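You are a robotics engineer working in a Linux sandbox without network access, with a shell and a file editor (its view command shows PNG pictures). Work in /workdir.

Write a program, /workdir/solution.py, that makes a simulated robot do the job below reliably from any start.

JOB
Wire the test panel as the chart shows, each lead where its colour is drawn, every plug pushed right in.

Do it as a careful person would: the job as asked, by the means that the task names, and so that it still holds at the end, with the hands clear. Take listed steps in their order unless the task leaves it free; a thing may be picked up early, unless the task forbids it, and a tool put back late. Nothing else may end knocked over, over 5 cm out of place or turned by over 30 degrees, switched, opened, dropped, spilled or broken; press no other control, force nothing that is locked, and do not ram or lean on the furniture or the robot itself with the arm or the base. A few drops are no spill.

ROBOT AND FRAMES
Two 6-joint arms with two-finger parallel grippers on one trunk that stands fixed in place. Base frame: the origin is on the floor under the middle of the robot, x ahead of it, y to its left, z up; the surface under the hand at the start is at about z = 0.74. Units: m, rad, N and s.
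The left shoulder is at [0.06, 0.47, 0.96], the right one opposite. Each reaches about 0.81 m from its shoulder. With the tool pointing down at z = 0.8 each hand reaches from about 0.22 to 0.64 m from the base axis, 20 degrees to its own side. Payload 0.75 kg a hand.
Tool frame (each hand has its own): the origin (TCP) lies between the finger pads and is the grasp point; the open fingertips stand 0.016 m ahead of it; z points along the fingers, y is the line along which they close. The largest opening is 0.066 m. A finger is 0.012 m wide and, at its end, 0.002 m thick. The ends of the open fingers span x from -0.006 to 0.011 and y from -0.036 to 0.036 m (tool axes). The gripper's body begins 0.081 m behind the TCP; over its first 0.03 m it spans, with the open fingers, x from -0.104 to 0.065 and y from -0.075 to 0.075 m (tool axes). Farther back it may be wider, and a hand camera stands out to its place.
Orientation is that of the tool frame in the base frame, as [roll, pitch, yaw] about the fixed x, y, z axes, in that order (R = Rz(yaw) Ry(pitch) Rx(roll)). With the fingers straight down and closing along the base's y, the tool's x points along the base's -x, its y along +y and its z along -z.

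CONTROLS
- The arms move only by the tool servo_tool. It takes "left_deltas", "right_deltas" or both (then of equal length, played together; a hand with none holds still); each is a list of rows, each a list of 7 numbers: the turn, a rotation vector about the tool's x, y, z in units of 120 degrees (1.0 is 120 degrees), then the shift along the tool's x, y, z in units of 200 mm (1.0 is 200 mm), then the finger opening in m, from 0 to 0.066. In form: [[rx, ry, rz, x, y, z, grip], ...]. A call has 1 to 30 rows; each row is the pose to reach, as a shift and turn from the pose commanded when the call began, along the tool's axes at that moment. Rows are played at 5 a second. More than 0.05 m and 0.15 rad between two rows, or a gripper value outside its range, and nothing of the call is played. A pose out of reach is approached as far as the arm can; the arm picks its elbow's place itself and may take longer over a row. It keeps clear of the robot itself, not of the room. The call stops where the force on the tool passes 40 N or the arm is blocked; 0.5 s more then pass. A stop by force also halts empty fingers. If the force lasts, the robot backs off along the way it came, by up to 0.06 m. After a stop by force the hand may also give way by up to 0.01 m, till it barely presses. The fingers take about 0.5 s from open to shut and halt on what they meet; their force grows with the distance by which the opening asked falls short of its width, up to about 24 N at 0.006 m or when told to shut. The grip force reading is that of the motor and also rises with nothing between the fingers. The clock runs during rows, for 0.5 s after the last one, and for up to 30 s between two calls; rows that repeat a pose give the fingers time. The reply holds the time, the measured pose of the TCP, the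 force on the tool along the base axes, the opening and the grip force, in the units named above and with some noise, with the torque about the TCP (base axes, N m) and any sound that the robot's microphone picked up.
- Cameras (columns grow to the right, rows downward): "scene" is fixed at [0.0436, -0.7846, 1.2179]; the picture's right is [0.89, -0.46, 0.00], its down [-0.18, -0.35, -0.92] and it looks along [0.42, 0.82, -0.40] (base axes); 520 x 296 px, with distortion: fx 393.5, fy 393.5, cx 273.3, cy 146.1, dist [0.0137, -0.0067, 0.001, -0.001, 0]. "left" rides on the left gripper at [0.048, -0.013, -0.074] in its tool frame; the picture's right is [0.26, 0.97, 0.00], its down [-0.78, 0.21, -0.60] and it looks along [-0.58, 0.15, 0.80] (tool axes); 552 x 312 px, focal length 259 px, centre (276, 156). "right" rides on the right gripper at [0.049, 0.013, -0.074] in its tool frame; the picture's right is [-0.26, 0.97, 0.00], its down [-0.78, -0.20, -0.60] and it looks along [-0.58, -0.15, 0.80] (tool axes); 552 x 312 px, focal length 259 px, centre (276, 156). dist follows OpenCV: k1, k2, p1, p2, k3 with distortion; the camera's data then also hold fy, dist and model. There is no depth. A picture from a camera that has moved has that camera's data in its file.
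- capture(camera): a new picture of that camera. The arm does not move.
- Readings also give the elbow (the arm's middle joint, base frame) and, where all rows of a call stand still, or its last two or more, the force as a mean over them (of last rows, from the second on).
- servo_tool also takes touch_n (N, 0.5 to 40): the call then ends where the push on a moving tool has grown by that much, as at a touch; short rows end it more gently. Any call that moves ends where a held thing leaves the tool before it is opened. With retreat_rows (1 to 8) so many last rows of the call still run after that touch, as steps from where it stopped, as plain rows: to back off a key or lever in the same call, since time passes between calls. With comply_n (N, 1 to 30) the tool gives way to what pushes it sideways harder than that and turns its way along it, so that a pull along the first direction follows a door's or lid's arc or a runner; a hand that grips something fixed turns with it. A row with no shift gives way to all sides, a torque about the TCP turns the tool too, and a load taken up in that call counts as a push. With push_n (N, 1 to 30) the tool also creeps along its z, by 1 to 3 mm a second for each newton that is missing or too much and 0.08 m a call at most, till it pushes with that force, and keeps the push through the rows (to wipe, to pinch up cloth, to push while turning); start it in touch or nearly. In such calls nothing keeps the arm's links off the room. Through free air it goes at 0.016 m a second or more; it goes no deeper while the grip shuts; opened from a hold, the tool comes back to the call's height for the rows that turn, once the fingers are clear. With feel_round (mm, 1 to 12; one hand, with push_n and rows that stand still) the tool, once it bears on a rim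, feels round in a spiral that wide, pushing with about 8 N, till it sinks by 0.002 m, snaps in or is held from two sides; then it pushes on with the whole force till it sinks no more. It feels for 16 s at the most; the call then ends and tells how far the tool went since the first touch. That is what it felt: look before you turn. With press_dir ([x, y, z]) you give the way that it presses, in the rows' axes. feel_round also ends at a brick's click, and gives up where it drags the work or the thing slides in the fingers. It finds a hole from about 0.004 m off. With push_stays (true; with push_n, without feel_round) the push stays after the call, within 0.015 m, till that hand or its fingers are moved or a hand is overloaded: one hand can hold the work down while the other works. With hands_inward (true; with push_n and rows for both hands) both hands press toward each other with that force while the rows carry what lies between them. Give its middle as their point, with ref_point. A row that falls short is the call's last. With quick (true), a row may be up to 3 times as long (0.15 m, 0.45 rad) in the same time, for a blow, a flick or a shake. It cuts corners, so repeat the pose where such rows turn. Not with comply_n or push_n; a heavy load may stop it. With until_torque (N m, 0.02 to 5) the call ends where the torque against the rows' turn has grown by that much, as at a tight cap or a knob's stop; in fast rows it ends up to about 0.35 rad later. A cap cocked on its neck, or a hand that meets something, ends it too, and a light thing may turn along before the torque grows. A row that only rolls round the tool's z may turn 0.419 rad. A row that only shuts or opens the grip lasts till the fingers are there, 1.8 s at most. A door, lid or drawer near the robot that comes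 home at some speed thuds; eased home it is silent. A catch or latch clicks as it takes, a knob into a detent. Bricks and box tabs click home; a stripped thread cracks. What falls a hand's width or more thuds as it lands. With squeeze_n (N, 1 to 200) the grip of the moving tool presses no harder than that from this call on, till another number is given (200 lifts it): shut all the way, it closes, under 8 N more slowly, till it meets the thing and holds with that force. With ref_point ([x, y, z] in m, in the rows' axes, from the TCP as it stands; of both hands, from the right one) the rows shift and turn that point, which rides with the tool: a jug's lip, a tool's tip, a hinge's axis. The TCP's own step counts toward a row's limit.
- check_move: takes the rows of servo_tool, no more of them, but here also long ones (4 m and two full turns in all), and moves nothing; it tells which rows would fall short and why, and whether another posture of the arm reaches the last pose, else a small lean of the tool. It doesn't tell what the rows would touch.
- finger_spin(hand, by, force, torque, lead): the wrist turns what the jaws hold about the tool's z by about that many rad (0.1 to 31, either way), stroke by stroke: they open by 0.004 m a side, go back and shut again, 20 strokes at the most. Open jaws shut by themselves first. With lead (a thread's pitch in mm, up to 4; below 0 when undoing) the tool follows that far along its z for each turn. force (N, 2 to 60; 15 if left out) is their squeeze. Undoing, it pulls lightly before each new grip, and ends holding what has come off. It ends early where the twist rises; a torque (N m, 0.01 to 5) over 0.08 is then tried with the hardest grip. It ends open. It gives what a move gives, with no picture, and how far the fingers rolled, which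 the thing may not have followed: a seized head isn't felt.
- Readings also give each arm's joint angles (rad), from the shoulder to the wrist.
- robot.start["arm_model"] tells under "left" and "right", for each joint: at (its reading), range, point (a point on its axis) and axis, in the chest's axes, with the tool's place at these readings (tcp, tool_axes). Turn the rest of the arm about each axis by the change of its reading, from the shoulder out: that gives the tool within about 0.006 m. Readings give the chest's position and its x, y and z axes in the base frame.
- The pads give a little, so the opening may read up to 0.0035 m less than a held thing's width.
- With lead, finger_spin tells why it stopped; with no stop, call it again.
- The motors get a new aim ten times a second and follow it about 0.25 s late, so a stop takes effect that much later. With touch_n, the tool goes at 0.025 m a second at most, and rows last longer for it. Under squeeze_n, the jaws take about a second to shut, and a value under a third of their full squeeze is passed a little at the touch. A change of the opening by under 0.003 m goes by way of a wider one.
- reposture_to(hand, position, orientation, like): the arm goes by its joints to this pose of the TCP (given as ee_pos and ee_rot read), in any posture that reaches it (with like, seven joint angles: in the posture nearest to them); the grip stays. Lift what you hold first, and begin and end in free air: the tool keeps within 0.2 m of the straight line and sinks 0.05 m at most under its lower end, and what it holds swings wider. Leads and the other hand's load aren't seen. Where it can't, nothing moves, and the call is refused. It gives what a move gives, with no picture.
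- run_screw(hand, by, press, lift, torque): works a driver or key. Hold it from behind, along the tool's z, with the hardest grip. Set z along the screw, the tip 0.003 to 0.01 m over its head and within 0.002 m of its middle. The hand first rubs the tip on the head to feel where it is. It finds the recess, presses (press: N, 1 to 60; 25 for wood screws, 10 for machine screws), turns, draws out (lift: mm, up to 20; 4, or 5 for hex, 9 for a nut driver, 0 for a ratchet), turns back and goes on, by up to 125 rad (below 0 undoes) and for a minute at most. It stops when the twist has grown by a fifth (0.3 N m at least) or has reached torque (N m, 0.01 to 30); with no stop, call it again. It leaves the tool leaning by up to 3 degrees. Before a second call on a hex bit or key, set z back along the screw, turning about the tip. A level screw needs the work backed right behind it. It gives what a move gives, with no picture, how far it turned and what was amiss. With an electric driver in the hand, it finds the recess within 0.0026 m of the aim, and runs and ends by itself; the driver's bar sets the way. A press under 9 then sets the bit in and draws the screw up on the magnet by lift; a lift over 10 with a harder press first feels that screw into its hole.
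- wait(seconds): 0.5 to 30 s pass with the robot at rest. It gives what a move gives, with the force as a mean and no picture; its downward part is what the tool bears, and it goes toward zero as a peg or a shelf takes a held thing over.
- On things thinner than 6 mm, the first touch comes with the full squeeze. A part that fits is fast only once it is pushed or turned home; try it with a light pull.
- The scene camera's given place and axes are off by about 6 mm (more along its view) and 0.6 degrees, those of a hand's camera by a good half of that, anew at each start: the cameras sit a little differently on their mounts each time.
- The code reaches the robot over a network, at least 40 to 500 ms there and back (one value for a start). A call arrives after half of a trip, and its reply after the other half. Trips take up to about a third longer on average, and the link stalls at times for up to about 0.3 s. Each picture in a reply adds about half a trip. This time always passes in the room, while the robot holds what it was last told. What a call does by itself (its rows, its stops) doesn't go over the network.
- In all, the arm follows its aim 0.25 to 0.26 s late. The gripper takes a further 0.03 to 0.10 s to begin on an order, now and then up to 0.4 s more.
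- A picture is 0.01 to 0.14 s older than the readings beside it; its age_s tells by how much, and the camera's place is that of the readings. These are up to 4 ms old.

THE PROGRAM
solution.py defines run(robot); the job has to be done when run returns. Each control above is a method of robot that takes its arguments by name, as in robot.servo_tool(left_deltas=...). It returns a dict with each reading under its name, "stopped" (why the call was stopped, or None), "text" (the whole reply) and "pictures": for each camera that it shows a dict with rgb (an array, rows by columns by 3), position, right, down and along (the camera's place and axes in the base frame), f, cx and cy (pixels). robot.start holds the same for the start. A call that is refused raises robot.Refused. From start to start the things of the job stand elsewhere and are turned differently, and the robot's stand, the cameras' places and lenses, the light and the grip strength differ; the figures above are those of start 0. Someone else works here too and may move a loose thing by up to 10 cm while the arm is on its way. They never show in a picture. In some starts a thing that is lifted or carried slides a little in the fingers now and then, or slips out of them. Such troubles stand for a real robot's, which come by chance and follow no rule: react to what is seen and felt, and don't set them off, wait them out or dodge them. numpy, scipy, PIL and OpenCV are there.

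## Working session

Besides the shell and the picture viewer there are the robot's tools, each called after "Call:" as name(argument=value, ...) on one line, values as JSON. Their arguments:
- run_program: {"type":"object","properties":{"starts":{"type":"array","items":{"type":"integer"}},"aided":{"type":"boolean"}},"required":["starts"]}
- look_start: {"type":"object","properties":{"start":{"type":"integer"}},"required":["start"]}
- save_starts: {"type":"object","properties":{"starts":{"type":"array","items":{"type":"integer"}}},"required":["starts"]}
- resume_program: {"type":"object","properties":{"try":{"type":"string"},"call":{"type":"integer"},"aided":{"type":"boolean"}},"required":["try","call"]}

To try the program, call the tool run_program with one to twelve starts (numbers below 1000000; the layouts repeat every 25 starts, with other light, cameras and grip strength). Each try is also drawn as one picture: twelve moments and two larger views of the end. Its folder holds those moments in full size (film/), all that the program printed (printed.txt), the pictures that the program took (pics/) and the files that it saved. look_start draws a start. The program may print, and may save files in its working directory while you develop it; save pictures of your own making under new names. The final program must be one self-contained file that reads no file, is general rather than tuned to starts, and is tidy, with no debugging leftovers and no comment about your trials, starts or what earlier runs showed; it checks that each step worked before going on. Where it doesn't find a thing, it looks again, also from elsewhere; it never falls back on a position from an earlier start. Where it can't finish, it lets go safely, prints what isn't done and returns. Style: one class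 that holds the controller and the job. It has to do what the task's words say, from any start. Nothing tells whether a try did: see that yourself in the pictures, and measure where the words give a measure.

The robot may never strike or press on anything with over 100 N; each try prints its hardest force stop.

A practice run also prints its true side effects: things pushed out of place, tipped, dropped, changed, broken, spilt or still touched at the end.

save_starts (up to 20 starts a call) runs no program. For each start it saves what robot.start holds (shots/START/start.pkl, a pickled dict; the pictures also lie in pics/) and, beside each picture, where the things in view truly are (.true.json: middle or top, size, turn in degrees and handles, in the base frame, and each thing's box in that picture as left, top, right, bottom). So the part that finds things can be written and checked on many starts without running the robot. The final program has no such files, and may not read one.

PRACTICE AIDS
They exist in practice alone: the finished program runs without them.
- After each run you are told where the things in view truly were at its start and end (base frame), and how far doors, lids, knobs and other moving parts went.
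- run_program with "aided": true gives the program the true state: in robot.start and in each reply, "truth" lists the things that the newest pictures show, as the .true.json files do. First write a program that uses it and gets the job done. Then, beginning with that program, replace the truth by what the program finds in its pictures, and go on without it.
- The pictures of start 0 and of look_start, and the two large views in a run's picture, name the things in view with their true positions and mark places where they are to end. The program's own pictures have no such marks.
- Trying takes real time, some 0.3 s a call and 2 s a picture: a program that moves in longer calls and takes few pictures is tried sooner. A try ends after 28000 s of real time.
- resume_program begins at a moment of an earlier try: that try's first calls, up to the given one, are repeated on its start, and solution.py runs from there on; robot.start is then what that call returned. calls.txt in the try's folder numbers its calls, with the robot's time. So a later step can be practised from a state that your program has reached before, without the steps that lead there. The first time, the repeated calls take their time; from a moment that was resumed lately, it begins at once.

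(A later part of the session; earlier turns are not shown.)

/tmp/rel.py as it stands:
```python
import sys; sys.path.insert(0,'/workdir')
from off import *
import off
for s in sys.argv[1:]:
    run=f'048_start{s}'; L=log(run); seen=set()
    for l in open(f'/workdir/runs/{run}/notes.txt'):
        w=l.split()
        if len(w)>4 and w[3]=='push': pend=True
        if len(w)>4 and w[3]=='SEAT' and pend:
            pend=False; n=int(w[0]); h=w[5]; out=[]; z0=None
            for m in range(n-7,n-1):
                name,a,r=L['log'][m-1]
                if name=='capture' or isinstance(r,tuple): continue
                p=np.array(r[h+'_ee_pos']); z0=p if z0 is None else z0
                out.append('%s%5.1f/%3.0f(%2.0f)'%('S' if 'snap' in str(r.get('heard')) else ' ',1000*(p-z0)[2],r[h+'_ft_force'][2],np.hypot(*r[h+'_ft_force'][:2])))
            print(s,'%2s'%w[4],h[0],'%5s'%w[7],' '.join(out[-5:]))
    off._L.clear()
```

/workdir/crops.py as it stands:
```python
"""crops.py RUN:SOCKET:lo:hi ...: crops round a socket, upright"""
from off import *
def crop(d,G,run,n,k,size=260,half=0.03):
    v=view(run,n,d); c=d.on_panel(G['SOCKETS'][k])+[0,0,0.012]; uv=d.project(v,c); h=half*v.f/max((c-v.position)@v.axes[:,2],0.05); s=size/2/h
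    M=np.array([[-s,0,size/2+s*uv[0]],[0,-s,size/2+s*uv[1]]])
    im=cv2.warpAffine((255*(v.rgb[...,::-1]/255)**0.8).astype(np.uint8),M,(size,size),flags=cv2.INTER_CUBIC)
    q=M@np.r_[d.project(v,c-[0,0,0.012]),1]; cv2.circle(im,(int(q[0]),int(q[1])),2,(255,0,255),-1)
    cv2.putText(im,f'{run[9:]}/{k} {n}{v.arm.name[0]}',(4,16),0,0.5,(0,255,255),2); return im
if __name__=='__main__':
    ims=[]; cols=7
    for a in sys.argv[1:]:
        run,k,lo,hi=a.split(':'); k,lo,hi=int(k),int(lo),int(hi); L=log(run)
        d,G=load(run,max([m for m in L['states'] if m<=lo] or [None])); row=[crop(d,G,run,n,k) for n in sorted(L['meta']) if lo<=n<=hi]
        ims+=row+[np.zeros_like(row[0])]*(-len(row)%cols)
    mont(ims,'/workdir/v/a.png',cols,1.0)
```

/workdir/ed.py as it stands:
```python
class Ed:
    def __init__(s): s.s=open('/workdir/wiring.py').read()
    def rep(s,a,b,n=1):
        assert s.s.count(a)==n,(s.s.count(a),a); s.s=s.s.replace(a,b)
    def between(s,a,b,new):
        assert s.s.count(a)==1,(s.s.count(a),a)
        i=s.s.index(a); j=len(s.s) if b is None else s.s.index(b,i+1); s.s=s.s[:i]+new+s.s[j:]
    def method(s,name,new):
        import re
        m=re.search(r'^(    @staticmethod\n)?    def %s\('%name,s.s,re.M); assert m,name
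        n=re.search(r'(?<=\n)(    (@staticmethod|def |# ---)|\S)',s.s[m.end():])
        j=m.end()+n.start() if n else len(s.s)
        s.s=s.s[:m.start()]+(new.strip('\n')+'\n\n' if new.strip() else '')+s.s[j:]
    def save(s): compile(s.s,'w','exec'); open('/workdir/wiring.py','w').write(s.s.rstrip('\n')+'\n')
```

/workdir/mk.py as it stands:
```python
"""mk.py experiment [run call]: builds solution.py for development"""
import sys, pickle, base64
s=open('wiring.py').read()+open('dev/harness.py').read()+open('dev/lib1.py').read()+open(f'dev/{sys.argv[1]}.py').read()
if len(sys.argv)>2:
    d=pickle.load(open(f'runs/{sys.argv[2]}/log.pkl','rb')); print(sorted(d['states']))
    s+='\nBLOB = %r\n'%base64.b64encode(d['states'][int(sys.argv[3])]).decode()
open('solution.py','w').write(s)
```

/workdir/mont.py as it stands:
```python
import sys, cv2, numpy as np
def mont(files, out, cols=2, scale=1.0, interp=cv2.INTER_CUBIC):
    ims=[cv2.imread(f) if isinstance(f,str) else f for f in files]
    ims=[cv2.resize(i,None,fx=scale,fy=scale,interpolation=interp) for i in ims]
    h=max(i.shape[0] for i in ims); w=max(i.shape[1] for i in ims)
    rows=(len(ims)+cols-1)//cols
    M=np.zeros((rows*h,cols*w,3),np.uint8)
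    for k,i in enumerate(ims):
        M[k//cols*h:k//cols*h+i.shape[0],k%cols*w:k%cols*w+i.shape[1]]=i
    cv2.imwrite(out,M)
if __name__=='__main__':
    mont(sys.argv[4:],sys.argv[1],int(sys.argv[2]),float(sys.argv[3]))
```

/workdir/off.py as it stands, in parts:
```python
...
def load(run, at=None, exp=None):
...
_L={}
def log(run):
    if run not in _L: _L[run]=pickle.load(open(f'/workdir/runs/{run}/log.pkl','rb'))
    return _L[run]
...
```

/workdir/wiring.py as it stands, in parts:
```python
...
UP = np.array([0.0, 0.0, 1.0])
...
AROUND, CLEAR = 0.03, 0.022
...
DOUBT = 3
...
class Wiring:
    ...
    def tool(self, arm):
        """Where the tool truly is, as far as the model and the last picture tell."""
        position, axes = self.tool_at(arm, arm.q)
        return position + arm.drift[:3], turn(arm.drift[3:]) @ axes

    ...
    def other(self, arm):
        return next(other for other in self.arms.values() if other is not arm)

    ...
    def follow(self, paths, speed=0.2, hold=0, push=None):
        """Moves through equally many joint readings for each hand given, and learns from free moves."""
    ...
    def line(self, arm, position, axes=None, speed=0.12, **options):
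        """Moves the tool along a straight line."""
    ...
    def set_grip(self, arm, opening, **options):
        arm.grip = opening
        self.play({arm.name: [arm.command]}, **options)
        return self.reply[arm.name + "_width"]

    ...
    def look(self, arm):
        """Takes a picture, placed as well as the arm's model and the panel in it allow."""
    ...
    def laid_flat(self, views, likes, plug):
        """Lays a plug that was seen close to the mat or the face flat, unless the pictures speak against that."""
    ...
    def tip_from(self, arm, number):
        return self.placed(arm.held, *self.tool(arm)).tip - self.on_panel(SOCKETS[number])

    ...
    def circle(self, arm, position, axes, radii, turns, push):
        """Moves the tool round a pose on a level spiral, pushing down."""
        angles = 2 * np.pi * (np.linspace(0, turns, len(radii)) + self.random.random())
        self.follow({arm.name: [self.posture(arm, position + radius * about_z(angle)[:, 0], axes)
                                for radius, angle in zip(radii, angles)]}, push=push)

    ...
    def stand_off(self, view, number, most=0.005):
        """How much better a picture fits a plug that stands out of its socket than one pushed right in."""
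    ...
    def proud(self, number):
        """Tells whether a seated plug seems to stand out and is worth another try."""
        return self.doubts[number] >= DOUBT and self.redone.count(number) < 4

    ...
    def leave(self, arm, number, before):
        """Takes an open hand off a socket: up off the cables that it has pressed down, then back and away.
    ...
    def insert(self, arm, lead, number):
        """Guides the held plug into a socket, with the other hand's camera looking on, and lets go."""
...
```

View /workdir/v/a.png

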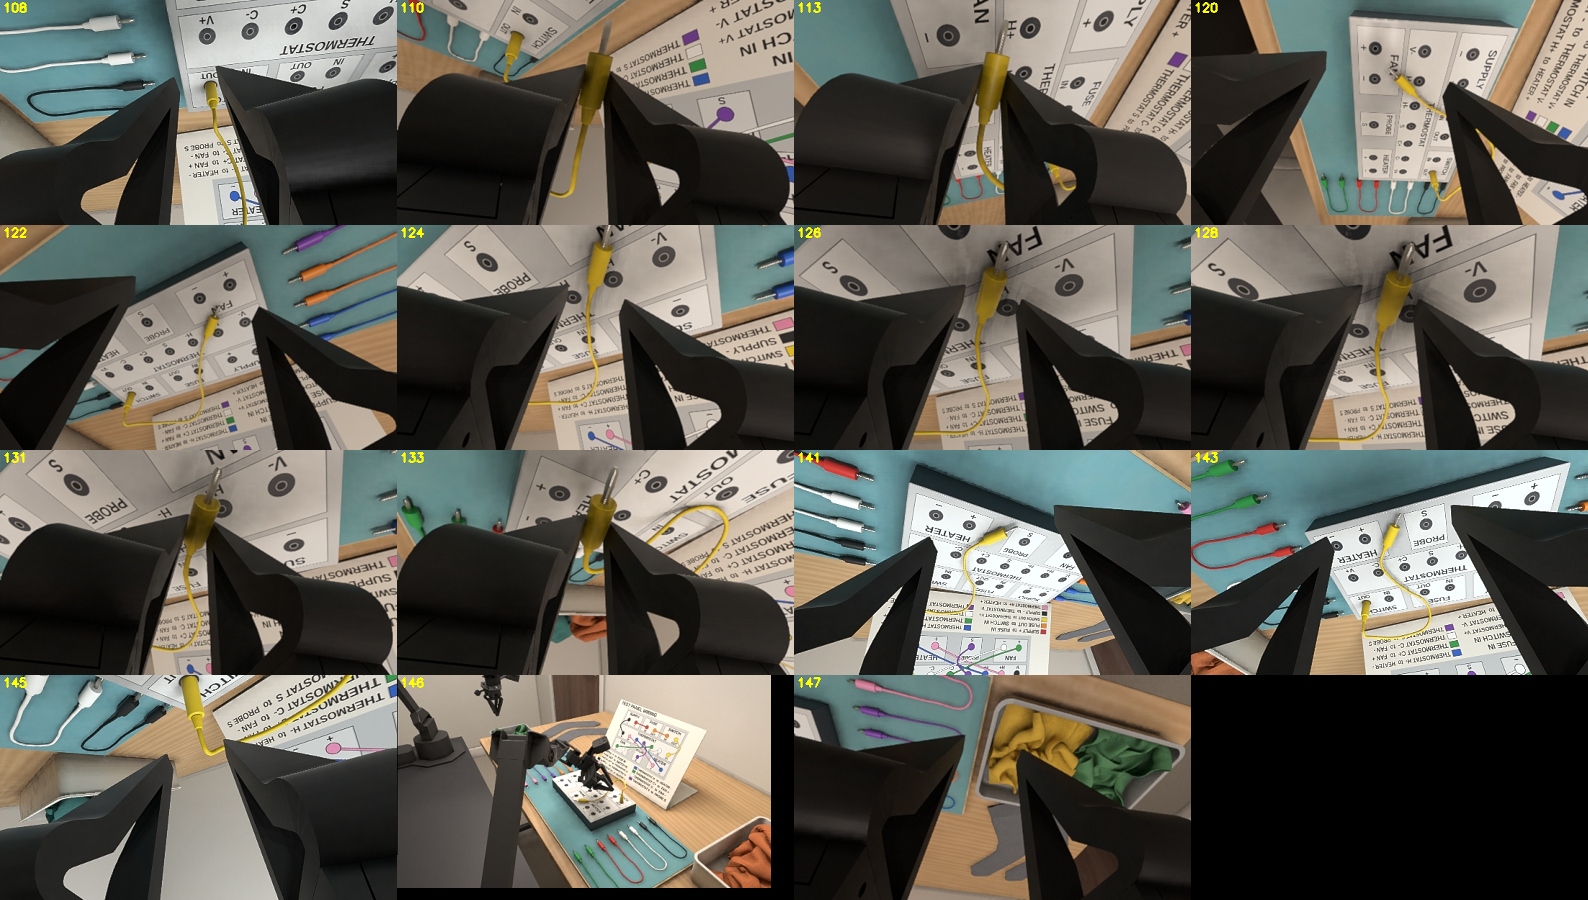

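```bash
cd /workdir; cat > nf.sh <<'EOF'
# nf.sh RUN_startN from to [width]
awk -v a=$2 -v b=$3 '$1>=a && $1<=b' runs/$1/notes.txt | grep -v " fix \| few \| skim \| flat \| tug \| withdraw \| hold \| hover \| MARK ${5:+\|$5}" | cut -c1-5,18-${4:-150}
EOF
sh nf.sh 048_start119 196 356 125 " plug \[\| stereo"; echo; sh nf.sh 048_start108 655 892 110 " plug \[\| stereo\| rub \| dip "
```

```text
 198 dip [-0.4 -0.2 -6.9] [-5.8, -2.7, 6.0]
 200 push 0 [1.5 1.5 -8.8] [-0.7, 0.1, 6.7]
 201 push 3 [1.3 2 -10.5] [-1.7, -1.1, 12.5]
 203 push 7 [0.4 0.1 -14.1] [-0.1, 0.3, 15.7]
 203 BLOCKED
 237 dip [-1.7 -0.6 -6.5] [-5.2, -2.2, 5.3]
 239 push 0 [0.7 0.9 -9.5] [-4.2, -1.7, 6.9]
 240 push 3 [0.4 1.3 -11.4] [-5.5, -4.2, 13.9]
 241 REPLY heard: snap
 241 push 7 [-0.2 1 -16.2] [-5.0, -2.2, 18.0]
 242 push 11 [-0.4 0.9 -16.1] [1.0, 1.7, 11.0]
 246 SEAT 5 right False 0 24.24 -13.07
 246 SEAT 5 left True -0.5 15.97 -3.095
 250 SEAT 5 right True 1 21.49 -0.987
 252 lay left 3.365 [0.4476 -0.0076 0.8] [-0.3908 -0.9205 0] [0.1714 -0.1939 -0.9659] [-0.3555 -0.8374 0.4153] 90
 265 found [([0.464, -0.006, 0.807], [0.45, -0.87, 0.19], [0.64, 0.61], [0.56, 0.28]), ([0.477, -0.007, 0.798], [
 265 pick (5, 12) left 7.801 48 [0.1792 -0.6447 -0.7431]
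 268 lost [0.4761 -0.0115 0.8] 0.4682 [0.2186]
 268 TROUBLE a plug is not where it was seen
 281 found [([0.469, 0.004, 0.797], [0.58, -0.8, 0.13], [0.59, 0.75], [0.44, 0.44]), ([0.466, -0.005, 0.806], [0.
 281 pick (5, 12) left 8.981 105 [0.1622 -0.2017 -0.9659]
 291 lay left 3.75 [0.4666 -0.1231 0.8] [0.2315 -0.9728 0] [0.4084 -0.5772 -0.7071] [0.2053 -0.8627 0.4621] 63
 303 found [([0.477, -0.11, 0.806], [0.81, -0.48, 0.33], [0.61, 0.92], [0.53, 0.54]), ([0.488, -0.114, 0.807], [-
 303 pick (5, 12) right 1.082 55 [-0.1619 0.2621 -0.9514]
 305 pick (5, 12) right 8.59 90 [-0 0 -1]
 314 lay right 2.389 [0.3801 -0.268 0.758] [0.7226 -0.6913 0] [0 0 -1] [0.7037 -0.6733 0.2269] 90
 332 REPLY heard: pop
 333 pulled 15 [10.6 3.8 23.5] [-2.7, -0.5, 2.0]
 339 in air [0.3306 -0.0107 0.9655] [0.3142 0.1387 0.9392] [0.8178 0.8065] [0.7101 0.5267] cable [-14.6 -7.3 123.
 339 air grasp left 7.535 45 -0.1961 [0.4287 -0.3602 -0.8285] 0.0273
 350 TROUBLE the fingers did not get round a plug

 655 push 7 [0.4 -0.5 -10.8] [-8.8, 11.5, 22.7]
 658 push 11 [0.4 -0.5 -12] [-3.4, 4.0, 25.1]
 661 push 14 [0.5 -0.5 -13] [1.4, -6.2, 19.0]
 661 BLOCKED
 693 other lookout
 701 push 0 [-0.5 -0.1 -8.9] [-2.8, 1.1, 7.8]
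 702 push 3 [0.3 0 -10.7] [-6.9, 8.3, 14.8]
 704 push 7 [0.2 -0.3 -11.4] [-9.1, 12.3, 20.3]
 707 push 11 [0.2 -0.1 -12.3] [3.8, -7.9, 14.7]
 710 push 14 [0.7 -0.2 -12.3] [-6.5, 11.0, 32.1]
 710 BLOCKED
 751 push 0 [-0.8 -0 -7.4] [-3.0, 1.4, 7.9]
 752 push 3 [-0 0.1 -9.8] [-9.3, 11.1, 15.0]
 754 push 7 [-0.7 -0 -9.7] [-4.7, 3.6, 21.9]
 757 push 11 [1.3 -0.3 -9.9] [-10.2, 14.5, 28.5]
 760 push 14 [0.9 -0.2 -9.9] [3.1, -7.5, 21.2]
 771 push 0 [-0.5 0.1 -7.6] [-0.8, -0.4, 4.8]
 772 push 3 [0.3 0.5 -10.6] [-11.2, 13.9, 11.9]
 774 push 7 [-0.4 0 -11.1] [-7.6, 9.5, 21.3]
 777 push 11 [0 -0.2 -11.5] [-0.2, -5.9, 27.7]
 780 push 14 [0 -0.1 -11.7] [0.0, -4.4, 27.6]
 781 TROUBLE a plug did not go into its socket
 794 in air [0.3653 -0.0018 0.9509] [0.544 0.1634 0.823] [0.971 0.9621] [0.652 0.6497] cable [16.7
 794 air grasp left 1.704 45 0 [0.2013 -0.2985 -0.9329] 0.02377
 805 TROUBLE the fingers did not get round a plug
 817 in air [0.3657 0.008 0.9494] [0.4452 0.1519 0.8824] [0.9844 1.031] [0.7257 0.7428] cable [12.
 817 air grasp left 1.492 45 -0.1961 [0.3285 -0.2708 -0.9049] 0.03183
 828 TROUBLE the fingers did not get round a plug
 840 in air [0.3679 0.0071 0.9499] [0.4676 0.1576 0.8698] [0.9619 0.9963] [0.7095 0.7421] cable [1
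 840 air grasp left 1.599 45 -0.1961 [0.3048 -0.2802 -0.9103] 0.03144
 851 TROUBLE the fingers did not get round a plug
 863 in air [0.3658 0.0071 0.9501] [0.4846 0.1608 0.8598] [0.9842 0.9661] [0.7788 0.7069] cable [1
 863 air grasp left 1.944 40 -0.3714 [0.2701 -0.1656 -0.9485] 0.02902
 867 lost [0.3697 0.0039 0.9521] 8.106e-11 [0.2]
 867 TROUBLE a plug is not where it was seen
 879 in air [0.3681 0.0063 0.9513] [0.4644 0.1544 0.8721] [0.9697 0.9423] [0.7068 0.7304] cable [1
 879 air grasp left 1.713 45 -0.1961 [0.3161 -0.1536 -0.9362] 0.02486
 890 TROUBLE the fingers did not get round a plug
```

```bash
cd /workdir; sh nf.sh 048_start108 794 935 125 "stereo\| rub \| dip \|push\|SEAT" | grep -v "in air" | head -60; sh nf.sh 048_start119 339 350 140;  python off.py 048_start108 4 0.72 794-805 817-828
```

```text
 794 air grasp left 1.704 45 0 [0.2013 -0.2985 -0.9329] 0.02377
 796 plug [0.3662 -0.002 0.9511] [0.5709 0.1575 0.8058] [0.8077] 1.034 [0 0 0] miss [-1.3 0.2 43.6]
 798 plug [0.3657 -0.0019 0.9512] [0.5674 0.1597 0.8078] [0.7911] 1.01 [-0.5461 0.08 0.1154] miss [-0.8 2.2 15]
 800 plug [0.3685 0.0001 0.9503] [0.5111 0.1145 0.8519] [0.7194] 1.014 [2.8 2 -1] miss [-2.5 3.6 0.7]
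 802 plug [0.3722 0.003 0.95] [0.5049 0.1162 0.8553] [0.794] 0.9843 [3.7 2.9 -0.2] miss [-3.5 3.8 -0.1]
 804 plug [0.3769 0.0059 0.9508] [0.5011 0.131 0.8554] [0.6788] 0.9955 [4.7 2.9 0.8] miss [-4 3 -0.5]
 805 TROUBLE the fingers did not get round a plug
 817 air grasp left 1.492 45 -0.1961 [0.3285 -0.2708 -0.9049] 0.03183
 819 plug [0.3662 0.0079 0.9498] [0.503 0.1457 0.8519] [0.8302] 0.9838 [0 0 0] miss [-2.5 0.7 44.6]
 821 plug [0.3692 0.0079 0.9504] [0.499 0.1481 0.8539] [0.8188] 1.015 [3 0.1 0.5] miss [-4.3 -0.2 13.7]
 823 plug [0.3767 0.0072 0.9504] [0.4977 0.1364 0.8565] [0.7763] 0.9652 [7.5 -0.7 0] miss [-7.1 -1.2 2.4]
 825 plug [0.3842 0.0065 0.9514] [0.5046 0.139 0.8521] [0.7545] 0.9616 [7.6 -0.7 1] miss [-7.3 -1.3 2.2]
 827 plug [0.3938 0.0061 0.952] [0.4738 0.1217 0.8722] [0.7748] 0.9556 [9.6 -0.4 0.6] miss [-8.9 -1.7 2.1]
 828 TROUBLE the fingers did not get round a plug
 840 air grasp left 1.599 45 -0.1961 [0.3048 -0.2802 -0.9103] 0.03144
 842 plug [0.3679 0.007 0.9503] [0.5065 0.1517 0.8488] [0.8224] 1.005 [0 0 0] miss [-0.3 -1.7 43.5]
 844 plug [0.3717 0.006 0.9509] [0.5023 0.1414 0.853] [0.8078] 1.047 [3.7 -1 0.7] miss [-4.1 -1.9 15.3]
 846 plug [0.3804 0.0052 0.9522] [0.6245 0.1428 0.7678] [0.6428] 0.9511 [8.7 -0.8 1.2] miss [-7 -1.7 0.9]
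 848 plug [0.3893 0.0041 0.9534] [0.6608 0.1329 0.7387] [0.5811] 0.9593 [8.9 -1.1 1.2] miss [-8.2 -1.8 1.4]
 850 plug [0.4 0.0032 0.9557] [0.4863 0.139 0.8626] [0.7046] 0.9642 [10.7 -0.9 2.3] miss [-8.5 -2.6 1.6]
 851 TROUBLE the fingers did not get round a plug
 863 air grasp left 1.944 40 -0.3714 [0.2701 -0.1656 -0.9485] 0.02902
 865 plug [0.3692 0.0053 0.9522] [0.5025 0.184 0.8448] [0.7657] 1.009 [0 0 0] miss [-2.8 -4.3 44.4]
 867 lost [0.3697 0.0039 0.9521] 8.106e-11 [0.2]
 867 TROUBLE a plug is not where it was seen
 879 air grasp left 1.713 45 -0.1961 [0.3161 -0.1536 -0.9362] 0.02486
 881 plug [0.3682 0.0062 0.9522] [0.4924 0.1645 0.8547] [0.7277] 0.971 [0 0 0] miss [-2.5 -0.3 44.5]
 883 plug [0.3725 0.0068 0.952] [0.4799 0.1644 0.8618] [0.7042] 1.025 [4.3 0.7 -0.2] miss [-5.8 -3 13.5]
 885 plug [0.3821 0.0063 0.9518] [0.494 0.1507 0.8563] [0.7766] 0.9925 [9.6 -0.5 -0.2] miss [-7.8 -1 4.6]
 887 plug [0.3922 0.0067 0.9529] [0.463 0.1815 0.8676] [0.712] 0.9489 [10.1 0.4 1] miss [-8.1 -2.5 2.3]
 889 plug [0.3999 0.0069 0.9558] [0.4357 0.2198 0.8729] [0.6999] 0.9133 [7.7 0.2 2.9] miss [-7.2 -3.1 -0.6]
 890 TROUBLE the fingers did not get round a plug
 902 air grasp left 1.631 45 0 [0.244 -0.4092 -0.8792] 0.02666
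 904 plug [0.3667 0.0072 0.95] [0.4953 0.163 0.8533] [0.76] 1.004 [0 0 0] miss [-0.8 -0.7 43.8]
 906 plug [0.3665 0.0072 0.9503] [0.5034 0.1651 0.8482] [0.792] 1.03 [-0.1735 0.0795 0.2913] miss [0.7 2.6 13.7]
 908 plug [0.3661 0.0076 0.9508] [0.5007 0.1639 0.85] [0.7513] 0.9931 [-0.424 0.3228 0.514] miss [0.1684 0.2473 -
 910 insert 8 left -10
 927 REPLY heard: snap
 339 in air [0.3306 -0.0107 0.9655] [0.3142 0.1387 0.9392] [0.8178 0.8065] [0.7101 0.5267] cable [-14.6 -7.3 123.6]
 339 air grasp left 7.535 45 -0.1961 [0.4287 -0.3602 -0.8285] 0.0273
 341 plug [0.3331 -0.0113 0.9656] [0.3284 0.1316 0.9353] [0.6984] 0.7587 [0 0 0] miss [-1.9 -0.1 45.3]
 343 plug [0.333 -0.0108 0.9656] [0.3129 0.163 0.9357] [0.7272] 0.7297 [-0.043 0.5412 0.0122] miss [-0.9 0.7 15.2]
 345 plug [0.3362 -0.0102 0.9644] [0.3268 0.1591 0.9316] [0.6956] 0.724 [3.2 0.6 -1.1] miss [-3.1 2.1 1.9]
 347 plug [0.3391 -0.0101 0.9646] [0.3319 0.1498 0.9314] [0.7098] 0.7206 [2.9 0.1 0.1] miss [-2.6 0.8 1.4]
 349 plug [0.3439 -0.0092 0.9638] [0.3554 0.1406 0.9241] [0.7386] 0.6796 [4.8 0.9 -0.8] miss [-3.6 -0 1.9]
 350 TROUBLE the fingers did not get round a plug
```

View /workdir/v/a.png

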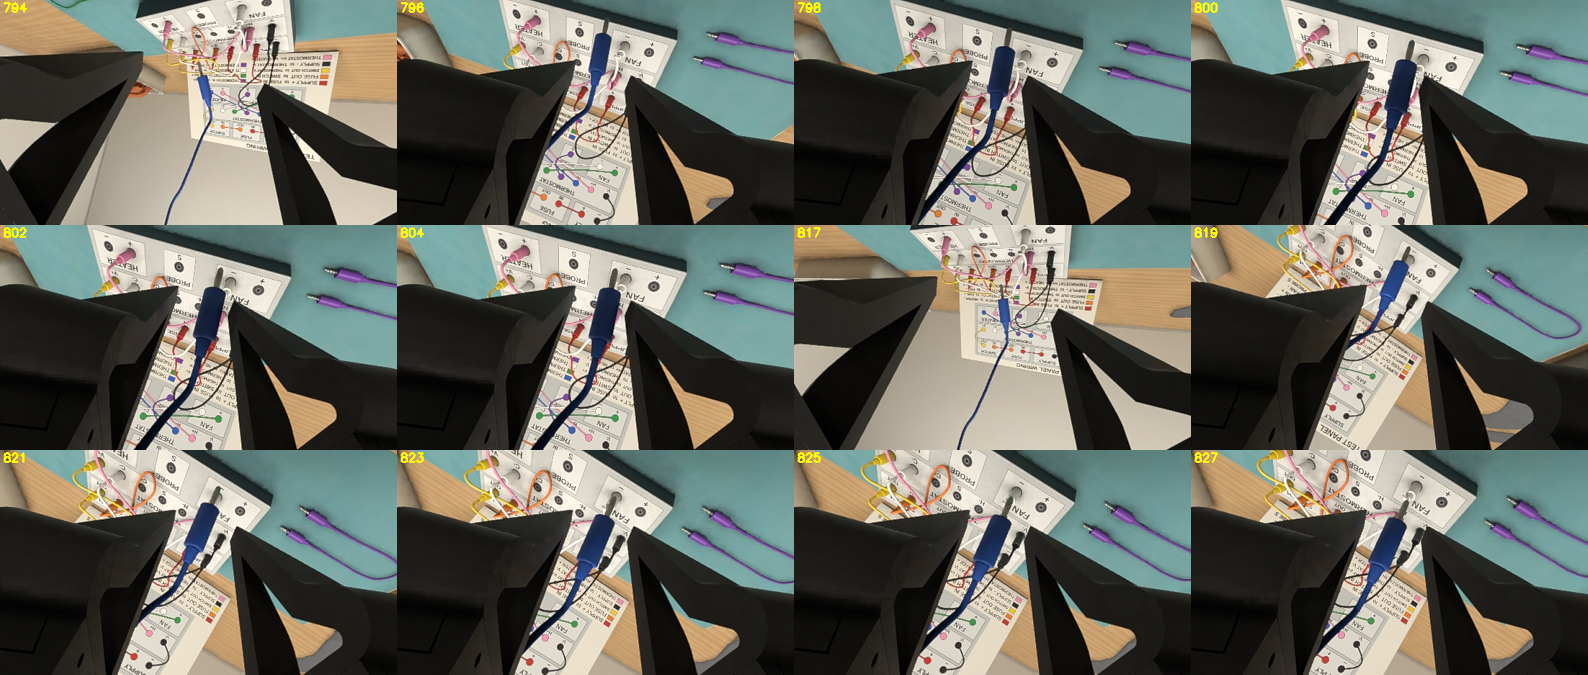

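```bash
cd /workdir; cat > /tmp/air.py <<'EOF'
import glob,re,numpy as np
rows=[]
V=lambda s:np.array([float(x) for x in s.replace(',',' ').split()])
for f in sorted(glob.glob('/workdir/runs/04[128]_start*/notes.txt')):
    s=f.split('/')[-2]; cur=None
    for l in open(f):
        w=l.split()
        if len(w)<5 or not w[0].isdigit(): continue
        g=re.findall(r'\[([^]]*)\]',l)
        if w[3:5]==['in','air']: axis,cable=V(g[1]),V(g[-1])
        elif w[3:5]==['air','grasp']:
            ahead=V(g[0]); ang=float(w[7]); sl=float(w[8]); side=1 if w[5]=='left' else -1
            a=np.array([-np.sin(np.radians(ang)),0,-np.cos(np.radians(ang))])*np.sqrt(1-sl*sl)+[0,sl,0]
            u=lambda v:v/np.linalg.norm(v); i=u(np.array([0,0,1.])-a*a[2]); o=u(ahead-axis*(axis@ahead))
            R=np.array([axis,o,np.cross(axis,o)]).T@np.array([a,i,np.cross(a,i)])
            c=R.T@cable; cur=[s,w[0],ang,sl,c[0],-side*c[1],c[2],float(w[-1])*1000,[]]; rows.append(cur)
        elif w[3]=='plug' and cur: cur[-1].append(V(g[0]))
        elif w[3] in('MARK','TROUBLE'): cur=None
out=[]
for r in rows:
    if len(r[-1])>2: out.append((np.degrees(np.arctan2(-r[4],-r[6])),1000*np.linalg.norm(r[-1][-1]-r[-1][0]),len(r[-1]),r))
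print(len(out))
for a,dv,n,r in sorted(out,key=lambda o:o[0]):
    if a<36 or dv>6: print('%s %s ang %.0f sl %.1f | cable %.0f deg aside %.0f room %.0f | drift %.1f n %d'%(r[0],r[1],r[2],r[3],a,r[5],r[7],dv,n))
print(np.histogram([o[0] for o in out],range(0,100,5))[0])
EOF
python /tmp/air.py
```

```text
349
041_start9 1023 ang 45 sl 0.4 | cable -13 deg aside 54 room 28 | drift 37.2 n 5
048_start108 879 ang 45 sl -0.2 | cable 18 deg aside 51 room 25 | drift 31.9 n 5
048_start119 339 ang 45 sl -0.2 | cable 20 deg aside 53 room 27 | drift 11.1 n 5
048_start108 840 ang 45 sl -0.2 | cable 21 deg aside 57 room 31 | drift 32.8 n 5
042_start39 1005 ang 40 sl 0.0 | cable 21 deg aside 55 room 29 | drift 54.1 n 5
041_start7 793 ang 40 sl 0.2 | cable 21 deg aside 52 room 26 | drift 12.2 n 5
048_start108 817 ang 45 sl -0.2 | cable 22 deg aside 58 room 32 | drift 27.7 n 5
042_start46 487 ang 50 sl -0.4 | cable 23 deg aside 49 room 23 | drift 7.1 n 5
048_start108 794 ang 45 sl 0.0 | cable 23 deg aside 50 room 24 | drift 13.3 n 5
042_start39 1052 ang 45 sl 0.0 | cable 26 deg aside 55 room 29 | drift 11.0 n 5
042_start37 485 ang 40 sl -0.4 | cable 27 deg aside 49 room 23 | drift 1.3 n 3
042_start39 1029 ang 45 sl 0.0 | cable 28 deg aside 56 room 30 | drift 16.4 n 5
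042_start28 588 ang 45 sl -0.2 | cable 28 deg aside 56 room 30 | drift 21.5 n 4
042_start37 461 ang 40 sl -0.4 | cable 29 deg aside 52 room 26 | drift 1.2 n 3
048_start114 560 ang 40 sl -0.4 | cable 30 deg aside 50 room 24 | drift 1.1 n 4
048_start102 176 ang 40 sl -0.4 | cable 30 deg aside 52 room 26 | drift 0.9 n 3
048_start114 279 ang 40 sl 0.4 | cable 30 deg aside 49 room 23 | drift 0.3 n 3
041_start10 483 ang 40 sl -0.4 | cable 30 deg aside 48 room 22 | drift 3.3 n 3
048_start108 902 ang 45 sl 0.0 | cable 30 deg aside 53 room 27 | drift 1.1 n 3
048_start104 938 ang 40 sl 0.4 | cable 30 deg aside 48 room 22 | drift 1.3 n 3
041_start9 257 ang 40 sl -0.4 | cable 31 deg aside 53 room 27 | drift 1.8 n 4
048_start119 490 ang 40 sl -0.4 | cable 31 deg aside 46 room 20 | drift 0.4 n 3
041_start5 580 ang 40 sl -0.4 | cable 31 deg aside 51 room 25 | drift 0.7 n 3
048_start121 592 ang 40 sl -0.4 | cable 31 deg aside 50 room 24 | drift 0.5 n 3
041_start10 144 ang 40 sl -0.4 | cable 31 deg aside 50 room 24 | drift 0.6 n 3
041_start7 492 ang 40 sl -0.4 | cable 31 deg aside 50 room 24 | drift 3.5 n 4
042_start39 256 ang 40 sl 0.4 | cable 31 deg aside 51 room 25 | drift 0.7 n 3
048_start119 1013 ang 40 sl 0.4 | cable 31 deg aside 50 room 24 | drift 0.7 n 3
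041_start10 601 ang 40 sl -0.4 | cable 31 deg aside 51 room 25 | drift 0.6 n 3
048_start121 460 ang 40 sl 0.4 | cable 31 deg aside 49 room 23 | drift 0.6 n 3
041_start14 459 ang 40 sl -0.4 | cable 31 deg aside 51 room 25 | drift 1.6 n 3
042_start47 323 ang 40 sl -0.4 | cable 31 deg aside 52 room 26 | drift 0.7 n 3
048_start123 70 ang 40 sl -0.4 | cable 31 deg aside 51 room 25 | drift 1.1 n 3
041_start5 438 ang 40 sl -0.4 | cable 31 deg aside 52 room 26 | drift 3.5 n 4
048_start100 480 ang 40 sl -0.4 | cable 31 deg aside 50 room 24 | drift 2.7 n 4
042_start48 217 ang 40 sl -0.4 | cable 31 deg aside 51 room 25 | drift 0.2 n 3
041_start23 418 ang 40 sl 0.4 | cable 31 deg aside 50 room 24 | drift 0.8 n 3
042_start46 721 ang 40 sl 0.0 | cable 31 deg aside 51 room 25 | drift 0.6 n 3
048_start108 1113 ang 40 sl 0.4 | cable 32 deg aside 51 room 25 | drift 0.2 n 3
048_start108 73 ang 40 sl 0.4 | cable 32 deg aside 49 room 23 | drift 0.1 n 3
048_start106 475 ang 40 sl 0.4 | cable 32 deg aside 49 room 23 | drift 1.3 n 3
048_start108 533 ang 40 sl 0.4 | cable 32 deg aside 51 room 25 | drift 0.5 n 3
042_start39 479 ang 40 sl -0.4 | cable 32 deg aside 51 room 25 | drift 2.0 n 3
048_start116 71 ang 40 sl -0.4 | cable 32 deg aside 52 room 26 | drift 0.5 n 3
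048_start119 731 ang 40 sl 0.4 | cable 32 deg aside 49 room 23 | drift 1.3 n 3
041_start3 759 ang 40 sl -0.4 | cable 32 deg aside 49 room 23 | drift 0.8 n 3
042_start28 569 ang 45 sl -0.4 | cable 32 deg aside 46 room 20 | drift 1.1 n 3
041_start19 441 ang 40 sl 0.4 | cable 32 deg aside 48 room 22 | drift 0.5 n 3
048_start104 363 ang 40 sl 0.4 | cable 32 deg aside 58 room 32 | drift 2.0 n 3
042_start46 323 ang 40 sl 0.4 | cable 33 deg aside 58 room 32 | drift 0.7 n 3
041_start16 663 ang 40 sl 0.4 | cable 33 deg aside 54 room 28 | drift 1.3 n 3
042_start27 318 ang 40 sl 0.4 | cable 33 deg aside 52 room 26 | drift 0.3 n 3
041_start9 401 ang 40 sl 0.4 | cable 33 deg aside 57 room 31 | drift 1.5 n 3
041_start4 451 ang 40 sl -0.4 | cable 33 deg aside 51 room 25 | drift 0.5 n 3
041_start14 327 ang 40 sl 0.4 | cable 33 deg aside 55 room 29 | drift 1.2 n 3
042_start47 185 ang 40 sl 0.4 | cable 33 deg aside 57 room 31 | drift 1.6 n 4
041_start4 311 ang 40 sl 0.4 | cable 33 deg aside 54 room 28 | drift 0.5 n 3
048_start109 464 ang 40 sl 0.4 | cable 34 deg aside 57 room 31 | drift 1.4 n 3
042_start39 332 ang 40 sl 0.4 | cable 34 deg aside 59 room 33 | drift 1.8 n 3
048_start119 362 ang 45 sl 0.0 | cable 34 deg aside 55 room 29 | drift 1.1 n 3
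048_start114 356 ang 40 sl 0.4 | cable 34 deg aside 57 room 31 | drift 0.2 n 3
041_start16 365 ang 45 sl -0.4 | cable 34 deg aside 52 room 26 | drift 5.1 n 4
042_start33 422 ang 45 sl -0.4 | cable 34 deg aside 48 room 22 | drift 0.9 n 3
042_start34 351 ang 40 sl 0.4 | cable 35 deg aside 57 room 31 | drift 0.5 n 4
048_start121 362 ang 40 sl 0.4 | cable 35 deg aside 58 room 32 | drift 0.3 n 3
041_start3 831 ang 45 sl 0.4 | cable 35 deg aside 51 room 26 | drift 1.6 n 3
048_start103 453 ang 45 sl -0.4 | cable 35 deg aside 51 room 25 | drift 0.8 n 3
041_start7 355 ang 45 sl 0.4 | cable 35 deg aside 52 room 26 | drift 1.6 n 3
041_start4 664 ang 45 sl 0.4 | cable 35 deg aside 50 room 24 | drift 0.6 n 3
041_start5 208 ang 45 sl -0.4 | cable 35 deg aside 52 room 26 | drift 2.8 n 3
048_start123 318 ang 45 sl 0.4 | cable 35 deg aside 51 room 25 | drift 0.6 n 3
041_start23 273 ang 45 sl 0.4 | cable 35 deg aside 51 room 25 | drift 1.0 n 3
048_start100 745 ang 45 sl 0.4 | cable 35 deg aside 48 room 22 | drift 0.5 n 3
048_start106 311 ang 45 sl 0.4 | cable 36 deg aside 51 room 25 | drift 0.7 n 3
048_start104 622 ang 45 sl -0.4 | cable 36 deg aside 50 room 24 | drift 0.3 n 3
042_start41 610 ang 45 sl 0.4 | cable 36 deg aside 46 room 20 | drift 1.2 n 3
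041_start14 772 ang 45 sl -0.2 | cable 36 deg aside 51 room 24 | drift 1.0 n 4
041_start14 546 ang 45 sl -0.4 | cable 36 deg aside 51 room 25 | drift 1.4 n 3
041_start17 369 ang 45 sl -0.4 | cable 36 deg aside 51 room 25 | drift 1.1 n 3
042_start41 470 ang 45 sl -0.4 | cable 36 deg aside 49 room 23 | drift 1.6 n 3
042_start47 466 ang 45 sl 0.4 | cable 36 deg aside 51 room 25 | drift 1.0 n 3
042_start28 548 ang 45 sl -0.4 | cable 37 deg aside 50 room 24 | drift 13.6 n 3
042_start28 639 ang 45 sl -0.4 | cable 38 deg aside 53 room 27 | drift 19.1 n 4
[  0   0   0   2   6   8  53  55   3   1  10 203   5   2   0   0   0   0
   0]
```

```bash
cd /workdir; python /tmp/rel.py 116 | grep "116  8"; cat > /tmp/e49.py <<'EOF'
import sys; sys.path.insert(0,'/workdir')
from ed import Ed
e=Ed()
e.method('release','''
    def release(self, arm, opening=CLEAR, push=None):
        """Relaxes the arm, to a light push if one is given, and opens the fingers a little."""
        with suppress(Trouble):
            if push:
                self.follow({arm.name: [arm.q]}, push=push)
            else:
                self.line(arm, self.tool(arm)[0] + 0.001 * UP, push=0)
        self.set_grip(arm, opening)
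        arm.held = None
''')
e.rep('''            self.seated[number], self.doubts[number] = lead, 0
            self.release(arm)
            views = [self.look(arm), self.look(other)]
            most = 0.005 if self.snaps > snaps else 0.016
            self.doubts[number] = sum(self.stand_off(view, number, most) for view in views)
            if not self.proud(number) or attempt == 4:
                return self.leave(arm, number, views[1])
''','''            self.seated[number] = lead
            self.doubts[number] = np.interp(self.tip_from(arm, number)[2], [-0.0149, -0.0138], [0, DOUBT - 0.5])
            self.release(arm, push=1.5)
            self.doubts[number] += self.stand_off(self.look(arm), number, 0.005 if self.snaps > snaps else 0.016)
            if not self.proud(number) or attempt == 4:
                return self.leave(arm, number)
''')
e.rep('''    def leave(self, arm, number, before):''','''    def leave(self, arm, number):''')
e.rep('''        self.line(arm, self.tool(arm)[0] + 0.04 * UP, speed=0.06)
        low = arm.q
''','''        before = self.look(self.other(arm))
        self.line(arm, self.tool(arm)[0] + 0.04 * UP, speed=0.06)
        low = arm.q
''')
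e.rep('''            if self.snaps == snaps and push > 10:
                self.circle(''','''            if push > (11 if self.snaps > snaps else 10):
                self.circle(''')
e.rep('''            if self.snaps > snaps and push > 10:
                return True
''','''            if self.snaps > snaps and push > (10 if tip[2] < -0.0147 else 11):
                return True
''')
e.rep('''                    return [self.laid_flat(views, likes, plug) for plug in plugs[:2]], views
''','''                    loose = sum(number not in self.seated for number in lead.sockets)
                    return [self.laid_flat(views, likes, plug) for plug in plugs[:loose]], views
''')
e.rep('''        """How far the cable of a hanging plug passes in front of the motor, or on its inner side."""''',
'''        """How far the cable of a hanging plug passes the motor, in front or on its inner side; less if it grazes a finger."""''')
e.rep('''        return np.hypot(max(front, 0), max(aside, 0)) + min(max(front, aside), 0)
''','''        grazed = max(31 - np.degrees(np.arctan2(-x, -z)), 0)
        return np.hypot(max(front, 0), max(aside, 0)) + min(max(front, aside), 0) - 0.005 * grazed
''')
e.rep('(40, 45, 50, 70, 90, 110)','(40, 45, 50, 56, 70, 90, 110)')
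e.save()
EOF
python /tmp/e49.py; grep -n "self.release\|self.let_go" wiring.py; sed -n '/def lay_down/,/def meeting_place/p' wiring.py; for i in 1 7; do python dry.py $i | cut -c1-200; done
```

```text
116  8 r  0.75    0.0/ 10( 2) S -5.4/ 16( 4)   -5.3/  9( 9)   -4.6/ -7( 3)   -2.3/ -3( 0)
1687:        self.release(arm, opening)
1783:        self.let_go(arm, AROUND)
1833:            self.let_go(other)
1938:            self.let_go(arm)
2158:            self.release(arm, push=1.5)
    def lay_down(self, arm, lead):
        """Lays the held plug where the hand that is to go on with it can take it."""
        other = self.other(arm)
        choices = self.choices(other if self.duties(other, lead) and not other.held else arm, lead, (48, 55))
        options = []
        for cost, pose, q, plug in sorted(self.resting_places(arm, lead), key=lambda place: place[0]):
            if len(options) < 90 and self.room(*pose, AROUND)[0] > 0.002:
                swung = [SimpleNamespace(middle=plug.middle, axis=about_z(a) @ plug.axis) for a in (0, -0.6, 0.6)]
                retaking = np.minimum([self.best_grasp(each, choices).cost for each in swung], (12, 5, 5))
                options.append((cost + retaking @ (1, 0.25, 0.25) + 3 * self.visits(lead.rests, plug.middle, 0.04)
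                                + 0.3 * lead.mishaps * self.random.random(), pose, q, plug))
        if not options:
            raise Trouble("there is no place to lay a plug down")
        cost, (position, axes), q, plug = min(options, key=lambda option: option[0])
        self.note("lay", arm.name, cost, plug.middle, plug.axis, axes[:, 2], axes @ arm.held.axis, len(options))
        self.come_level()
        if not other.held:
            self.take_turn(arm.name)
        self.travel({arm.name: self.shifted(arm, q, position[2] + 0.03)}, 0.1)
        self.look(arm)
        self.line(arm, position, axes, speed=0.05, push=0)
        lead.place = plug.middle
        lead.rests.append(plug.middle)
        self.let_go(arm, AROUND)
        self.withdraw(arm)

    def meeting_place(self):
(3, 4) L48(0.4) hang[ 0 -4 -3] R50(0.9) L>3@-25(0.2) W1,1,81,-0.99 R>4@15(0.4) W1,1,74,-0.99 75s 
(1, 2) R48(0.9) hang[ 0  4 -3] L45(0.9) L>1@-15(0.3) W1,1,75,-0.99 R>2@20(0.7) W1,1,74,-0.99 80s 
(0, 6) R48(0.4) hang[ 0  4 -3] L56(1.2) L>0@-20(0.6) W1,1,75,-0.99 R>6@30(0.2) W1,1,81,-0.99 82s 
(5, 12) R48(1.0) hang[ 0  4 -3] L56(0.8) R>5@10(0.7) W1,1,74,-0.99 L>12@-35(0.2) W1,1,116,-0.99 83s 
(7, 16) L48(1.0) hang[ 0 -4 -3] R45(0.9) L>7@-15(0.7) W1,1,75,-0.99 R>16@20(0.4) W1,1,74,-0.99 78s 
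(11, 14) R48(0.5) hang[ 0  4 -3] L40(1.6) L>11@-55(0.7) W1,1,96,-0.99 R>14@30(0.2) W1,1,74,-0.99 75s 
(8, 17) L48(1.6) hang[ 0 -4 -3] R56(1.2) L>8@5(1.3) W1,1,75,-0.99 R>17@30(0.6) W1,1,74,-0.99 81s ['slack 0.035 insert']
(10, 13) R48(0.9) hang[ 0  4 -3] L45(1.3) L>10@-30(0.6) W1,1,75,-0.99 R>13@30(0.6) W1,1,74,-0.99 81s 
(9, 15) L48(1.5) hang[ 0 -4 -3] R45(0.9) L>9@-5(1.3) W1,1,75,-0.99 R>15@25(0.3) W1,1,74,-0.99 78s 
shift (0, 0) sim 714.8 cpu 22 {'pick_up': 0.5, 'hang': 0.1, 'take_hanging': 1.1, 'withdraw': 0, 'insert': 0.5}
(1, 2) R48(7.3) hang[ 0  4 -3] L45(0.9) L>1@-5(0.4) W1,1,75,-0.99 lay R(3.8) [-60 -68   6] [-0.2  1. ] w L48(1.3) L>2@-10(0.4) W1,1,75,-0.99 103s ['room -0.002 pick_up']
(0, 6) R48(7.2) hang[ 0  4 -3] L56(1.0) L>0@-50(0.7) W1,1,75,-0.99 lay R(4.2) [-60 -68   6] [-0.2  1. ] w L48(1.3) L>6@-5(0.5) W1,1,75,-0.99 110s ['room -0.002 pick_up']
(3, 4) L48(0.9) hang[ 0 -4 -3] R50(0.8) L>3@-10(0.7) W1,1,75,-0.99 R>4@20(0.3) W1,1,81,-0.99 71s 
(5, 12) L48(0.4) hang[ 0 -4 -3] R50(1.1) R>5@15(0.6) W1,1,74,-0.99 L>12@-25(0.2) W1,1,81,-0.99 68s ['lim 0.067 pick_up']
(7, 16) L48(1.0) hang[ 0 -4 -3] R50(0.8) L>7@-5(0.8) W1,1,75,-0.99 R>16@25(0.3) W1,1,74,-0.99 74s 
(11, 14) R48(0.6) hang[ 0  4 -3] L50(1.7) L>11@-75(1.2) W1,1,74,-0.99 R>14@50(0.4) W1,1,116,-0.99 72s 
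(10, 13) R48(1.8) hang[ 0  4 -3] L56(1.2) R>10@20(1.5) W1,1,81,-0.99 L>13@-25(0.7) W1,1,75,-0.99 79s 
(8, 17) L48(1.7) hang[ 0 -4 -3] R45(1.1) L>8@5(1.4) W1,1,75,-0.99 R>17@20(0.5) W1,1,74,-0.99 77s 
(9, 15) L48(1.5) hang[ 0 -4 -3] R45(0.8) L>9@-5(1.3) W1,1,75,-0.99 R>15@30(0.2) W1,1,74,-0.99 80s 
shift (0.05, 0.1) sim 738.2 cpu 30 {'pick_up': 0.5, 'hang': 0.1, 'take_hanging': 1.1, 'withdraw': 0.1, 'insert': 0.5, 'lay_down': 4.6}
```

```bash
cd /workdir; python - <<'EOF'
from ed import Ed
e=Ed()
e.rep('(40, 45, 50, 56, 70, 90, 110))','(40, 45, 50, 70, 90, 110) + ((56,) if lead.mishaps else ()))')
e.save()
EOF
for s in 103 104 108 114 119 121; do grep -B12 BLOCKED runs/048_start$s/notes.txt | grep "push\|BLOCKED\|insert" | awk -v s=$s '$4=="push"{printf "%s:%s ", $5,$8} $4=="BLOCKED"{print s, $1}'; done
cat > /tmp/c2.py <<'EOF'
import sys; sys.path.insert(0,'/workdir')
from crops import *
import off,glob
ims=[]
for f in sorted(glob.glob(f'/workdir/runs/{sys.argv[1]}_start*/notes.txt')):
    run=f.split('/')[-2]
    for l in open(f):
        w=l.split()
        if len(w)>4 and w[3]=='insert': k=int(w[4])
        if len(w)>3 and w[3]==sys.argv[2]:
            L=log(run); n=max(m for m in L['meta'] if m<=int(w[0]))
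            d,G=load(run,max([m for m in L['states'] if m<=n])); d.panel=L['meta'][n]['panel']; ims.append(crop(d,G,run,n,k,230,0.028))
    off._L.clear()
mont(ims,'/workdir/v/a.png',7 if len(ims)<15 else 8,1.0 if len(ims)<15 else 0.87)
EOF
python /tmp/c2.py 048 BLOCKED
```

```text
0:-8.9] 3:-11.3] 7:-13.5] 103 238
0:-4] 3:-10.3] 7:-12.4] 11:-13.6] 103 266
0:-8.1] 3:-12.2] 7:-13.7] 103 751
0:-9.5] 3:-10.5] 7:-14.4] 104 988
0:-3.6] 3:-8.6] 7:-10.8] 11:-12] 14:-13] 108 661
0:-8.9] 3:-10.7] 7:-11.4] 11:-12.3] 14:-12.3] 108 710
0:-9.2] 3:-10.7] 7:-14.1] 108 1016
0:-8.8] 3:-11.2] 7:-13.1] 114 461
0:-7.2] 3:-10.4] 7:-13.5] 114 673
0:-8.5] 3:-10.7] 7:-12.6] 114 716
0:-8.8] 3:-10.5] 7:-14.1] 119 203
0:-9.1] 3:-11.7] 7:-14] 119 914
0:-9.2] 3:-12.4] 7:-13.9] 121 487
0:-7.8] 3:-12.2] 7:-14] 121 642
0:-8.7] 3:-12.5] 7:-13.3] 121 919
```

View /workdir/v/a.png

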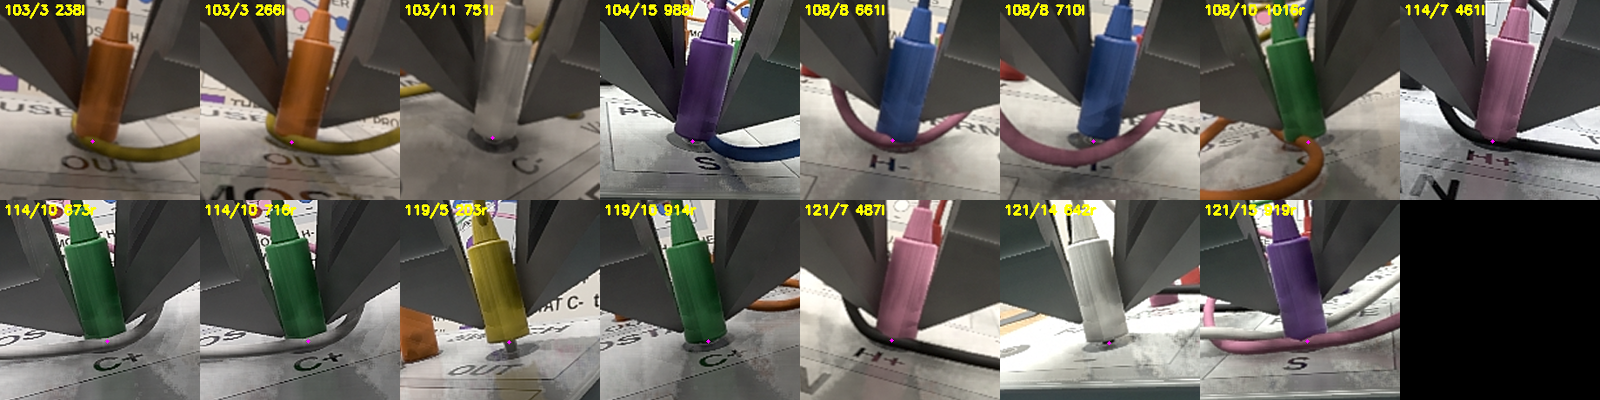

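```bash
cd /workdir; python mk.py job; python -c "
import ast;ast.parse(open('solution.py').read())"; cp wiring.py dev/wiring_049.py; sed -n '/def push_home/,/def stand_off/p' wiring.py | head -24; df -h /workdir | tail -1
```

```text
    def push_home(self, arm, number, azimuth, wary):
        """Pushes a plug whose pin is in the socket's mouth; tells if it snapped in or else stands a pull.

        If wary, it gives up on a plug that halts a cable's thickness short.
        """
        snaps, lean = self.snaps, np.zeros(3)
        for depth, push in ((0.011, 0), (0.014, 3), (0.016, 7), (0.016, 11), (0.016, 14)):
            position, axes = self.over(arm.held, number, azimuth, -depth)
            if push > (11 if self.snaps > snaps else 10):
                self.circle(arm, position + lean, axes, [0.001] + [0.002] * 12 + [0.001, 0], 2, push - 2)
            self.line(arm, position + lean, axes, speed=0.02, push=push)
            if self.snaps == snaps and push != 3:
                self.check_hold(arm, self.look(arm))
            tip = self.tip_from(arm, number)
            self.note("push", push, 1000 * tip, self.reply[arm.name + "_ft_force"])
            if self.snaps > snaps and push > (10 if tip[2] < -0.0147 else 11):
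                return True
            if self.snaps == snaps and (tip[2] > (-0.005 if push else -0.0035) or np.linalg.norm(tip[:2]) > 0.008
                                        or wary and push > 5 and -0.0146 < tip[2] < -0.0126):
                return False
            if self.snaps == snaps and np.linalg.norm(tip[:2]) > 0.0012:
                lean[:2] = np.clip(lean[:2] - 0.6 * tip[:2], -0.003, 0.003)
        if tip[2] > -0.0143:
            return False
/dev/vda        252G  5.1G   77G   7% /
```

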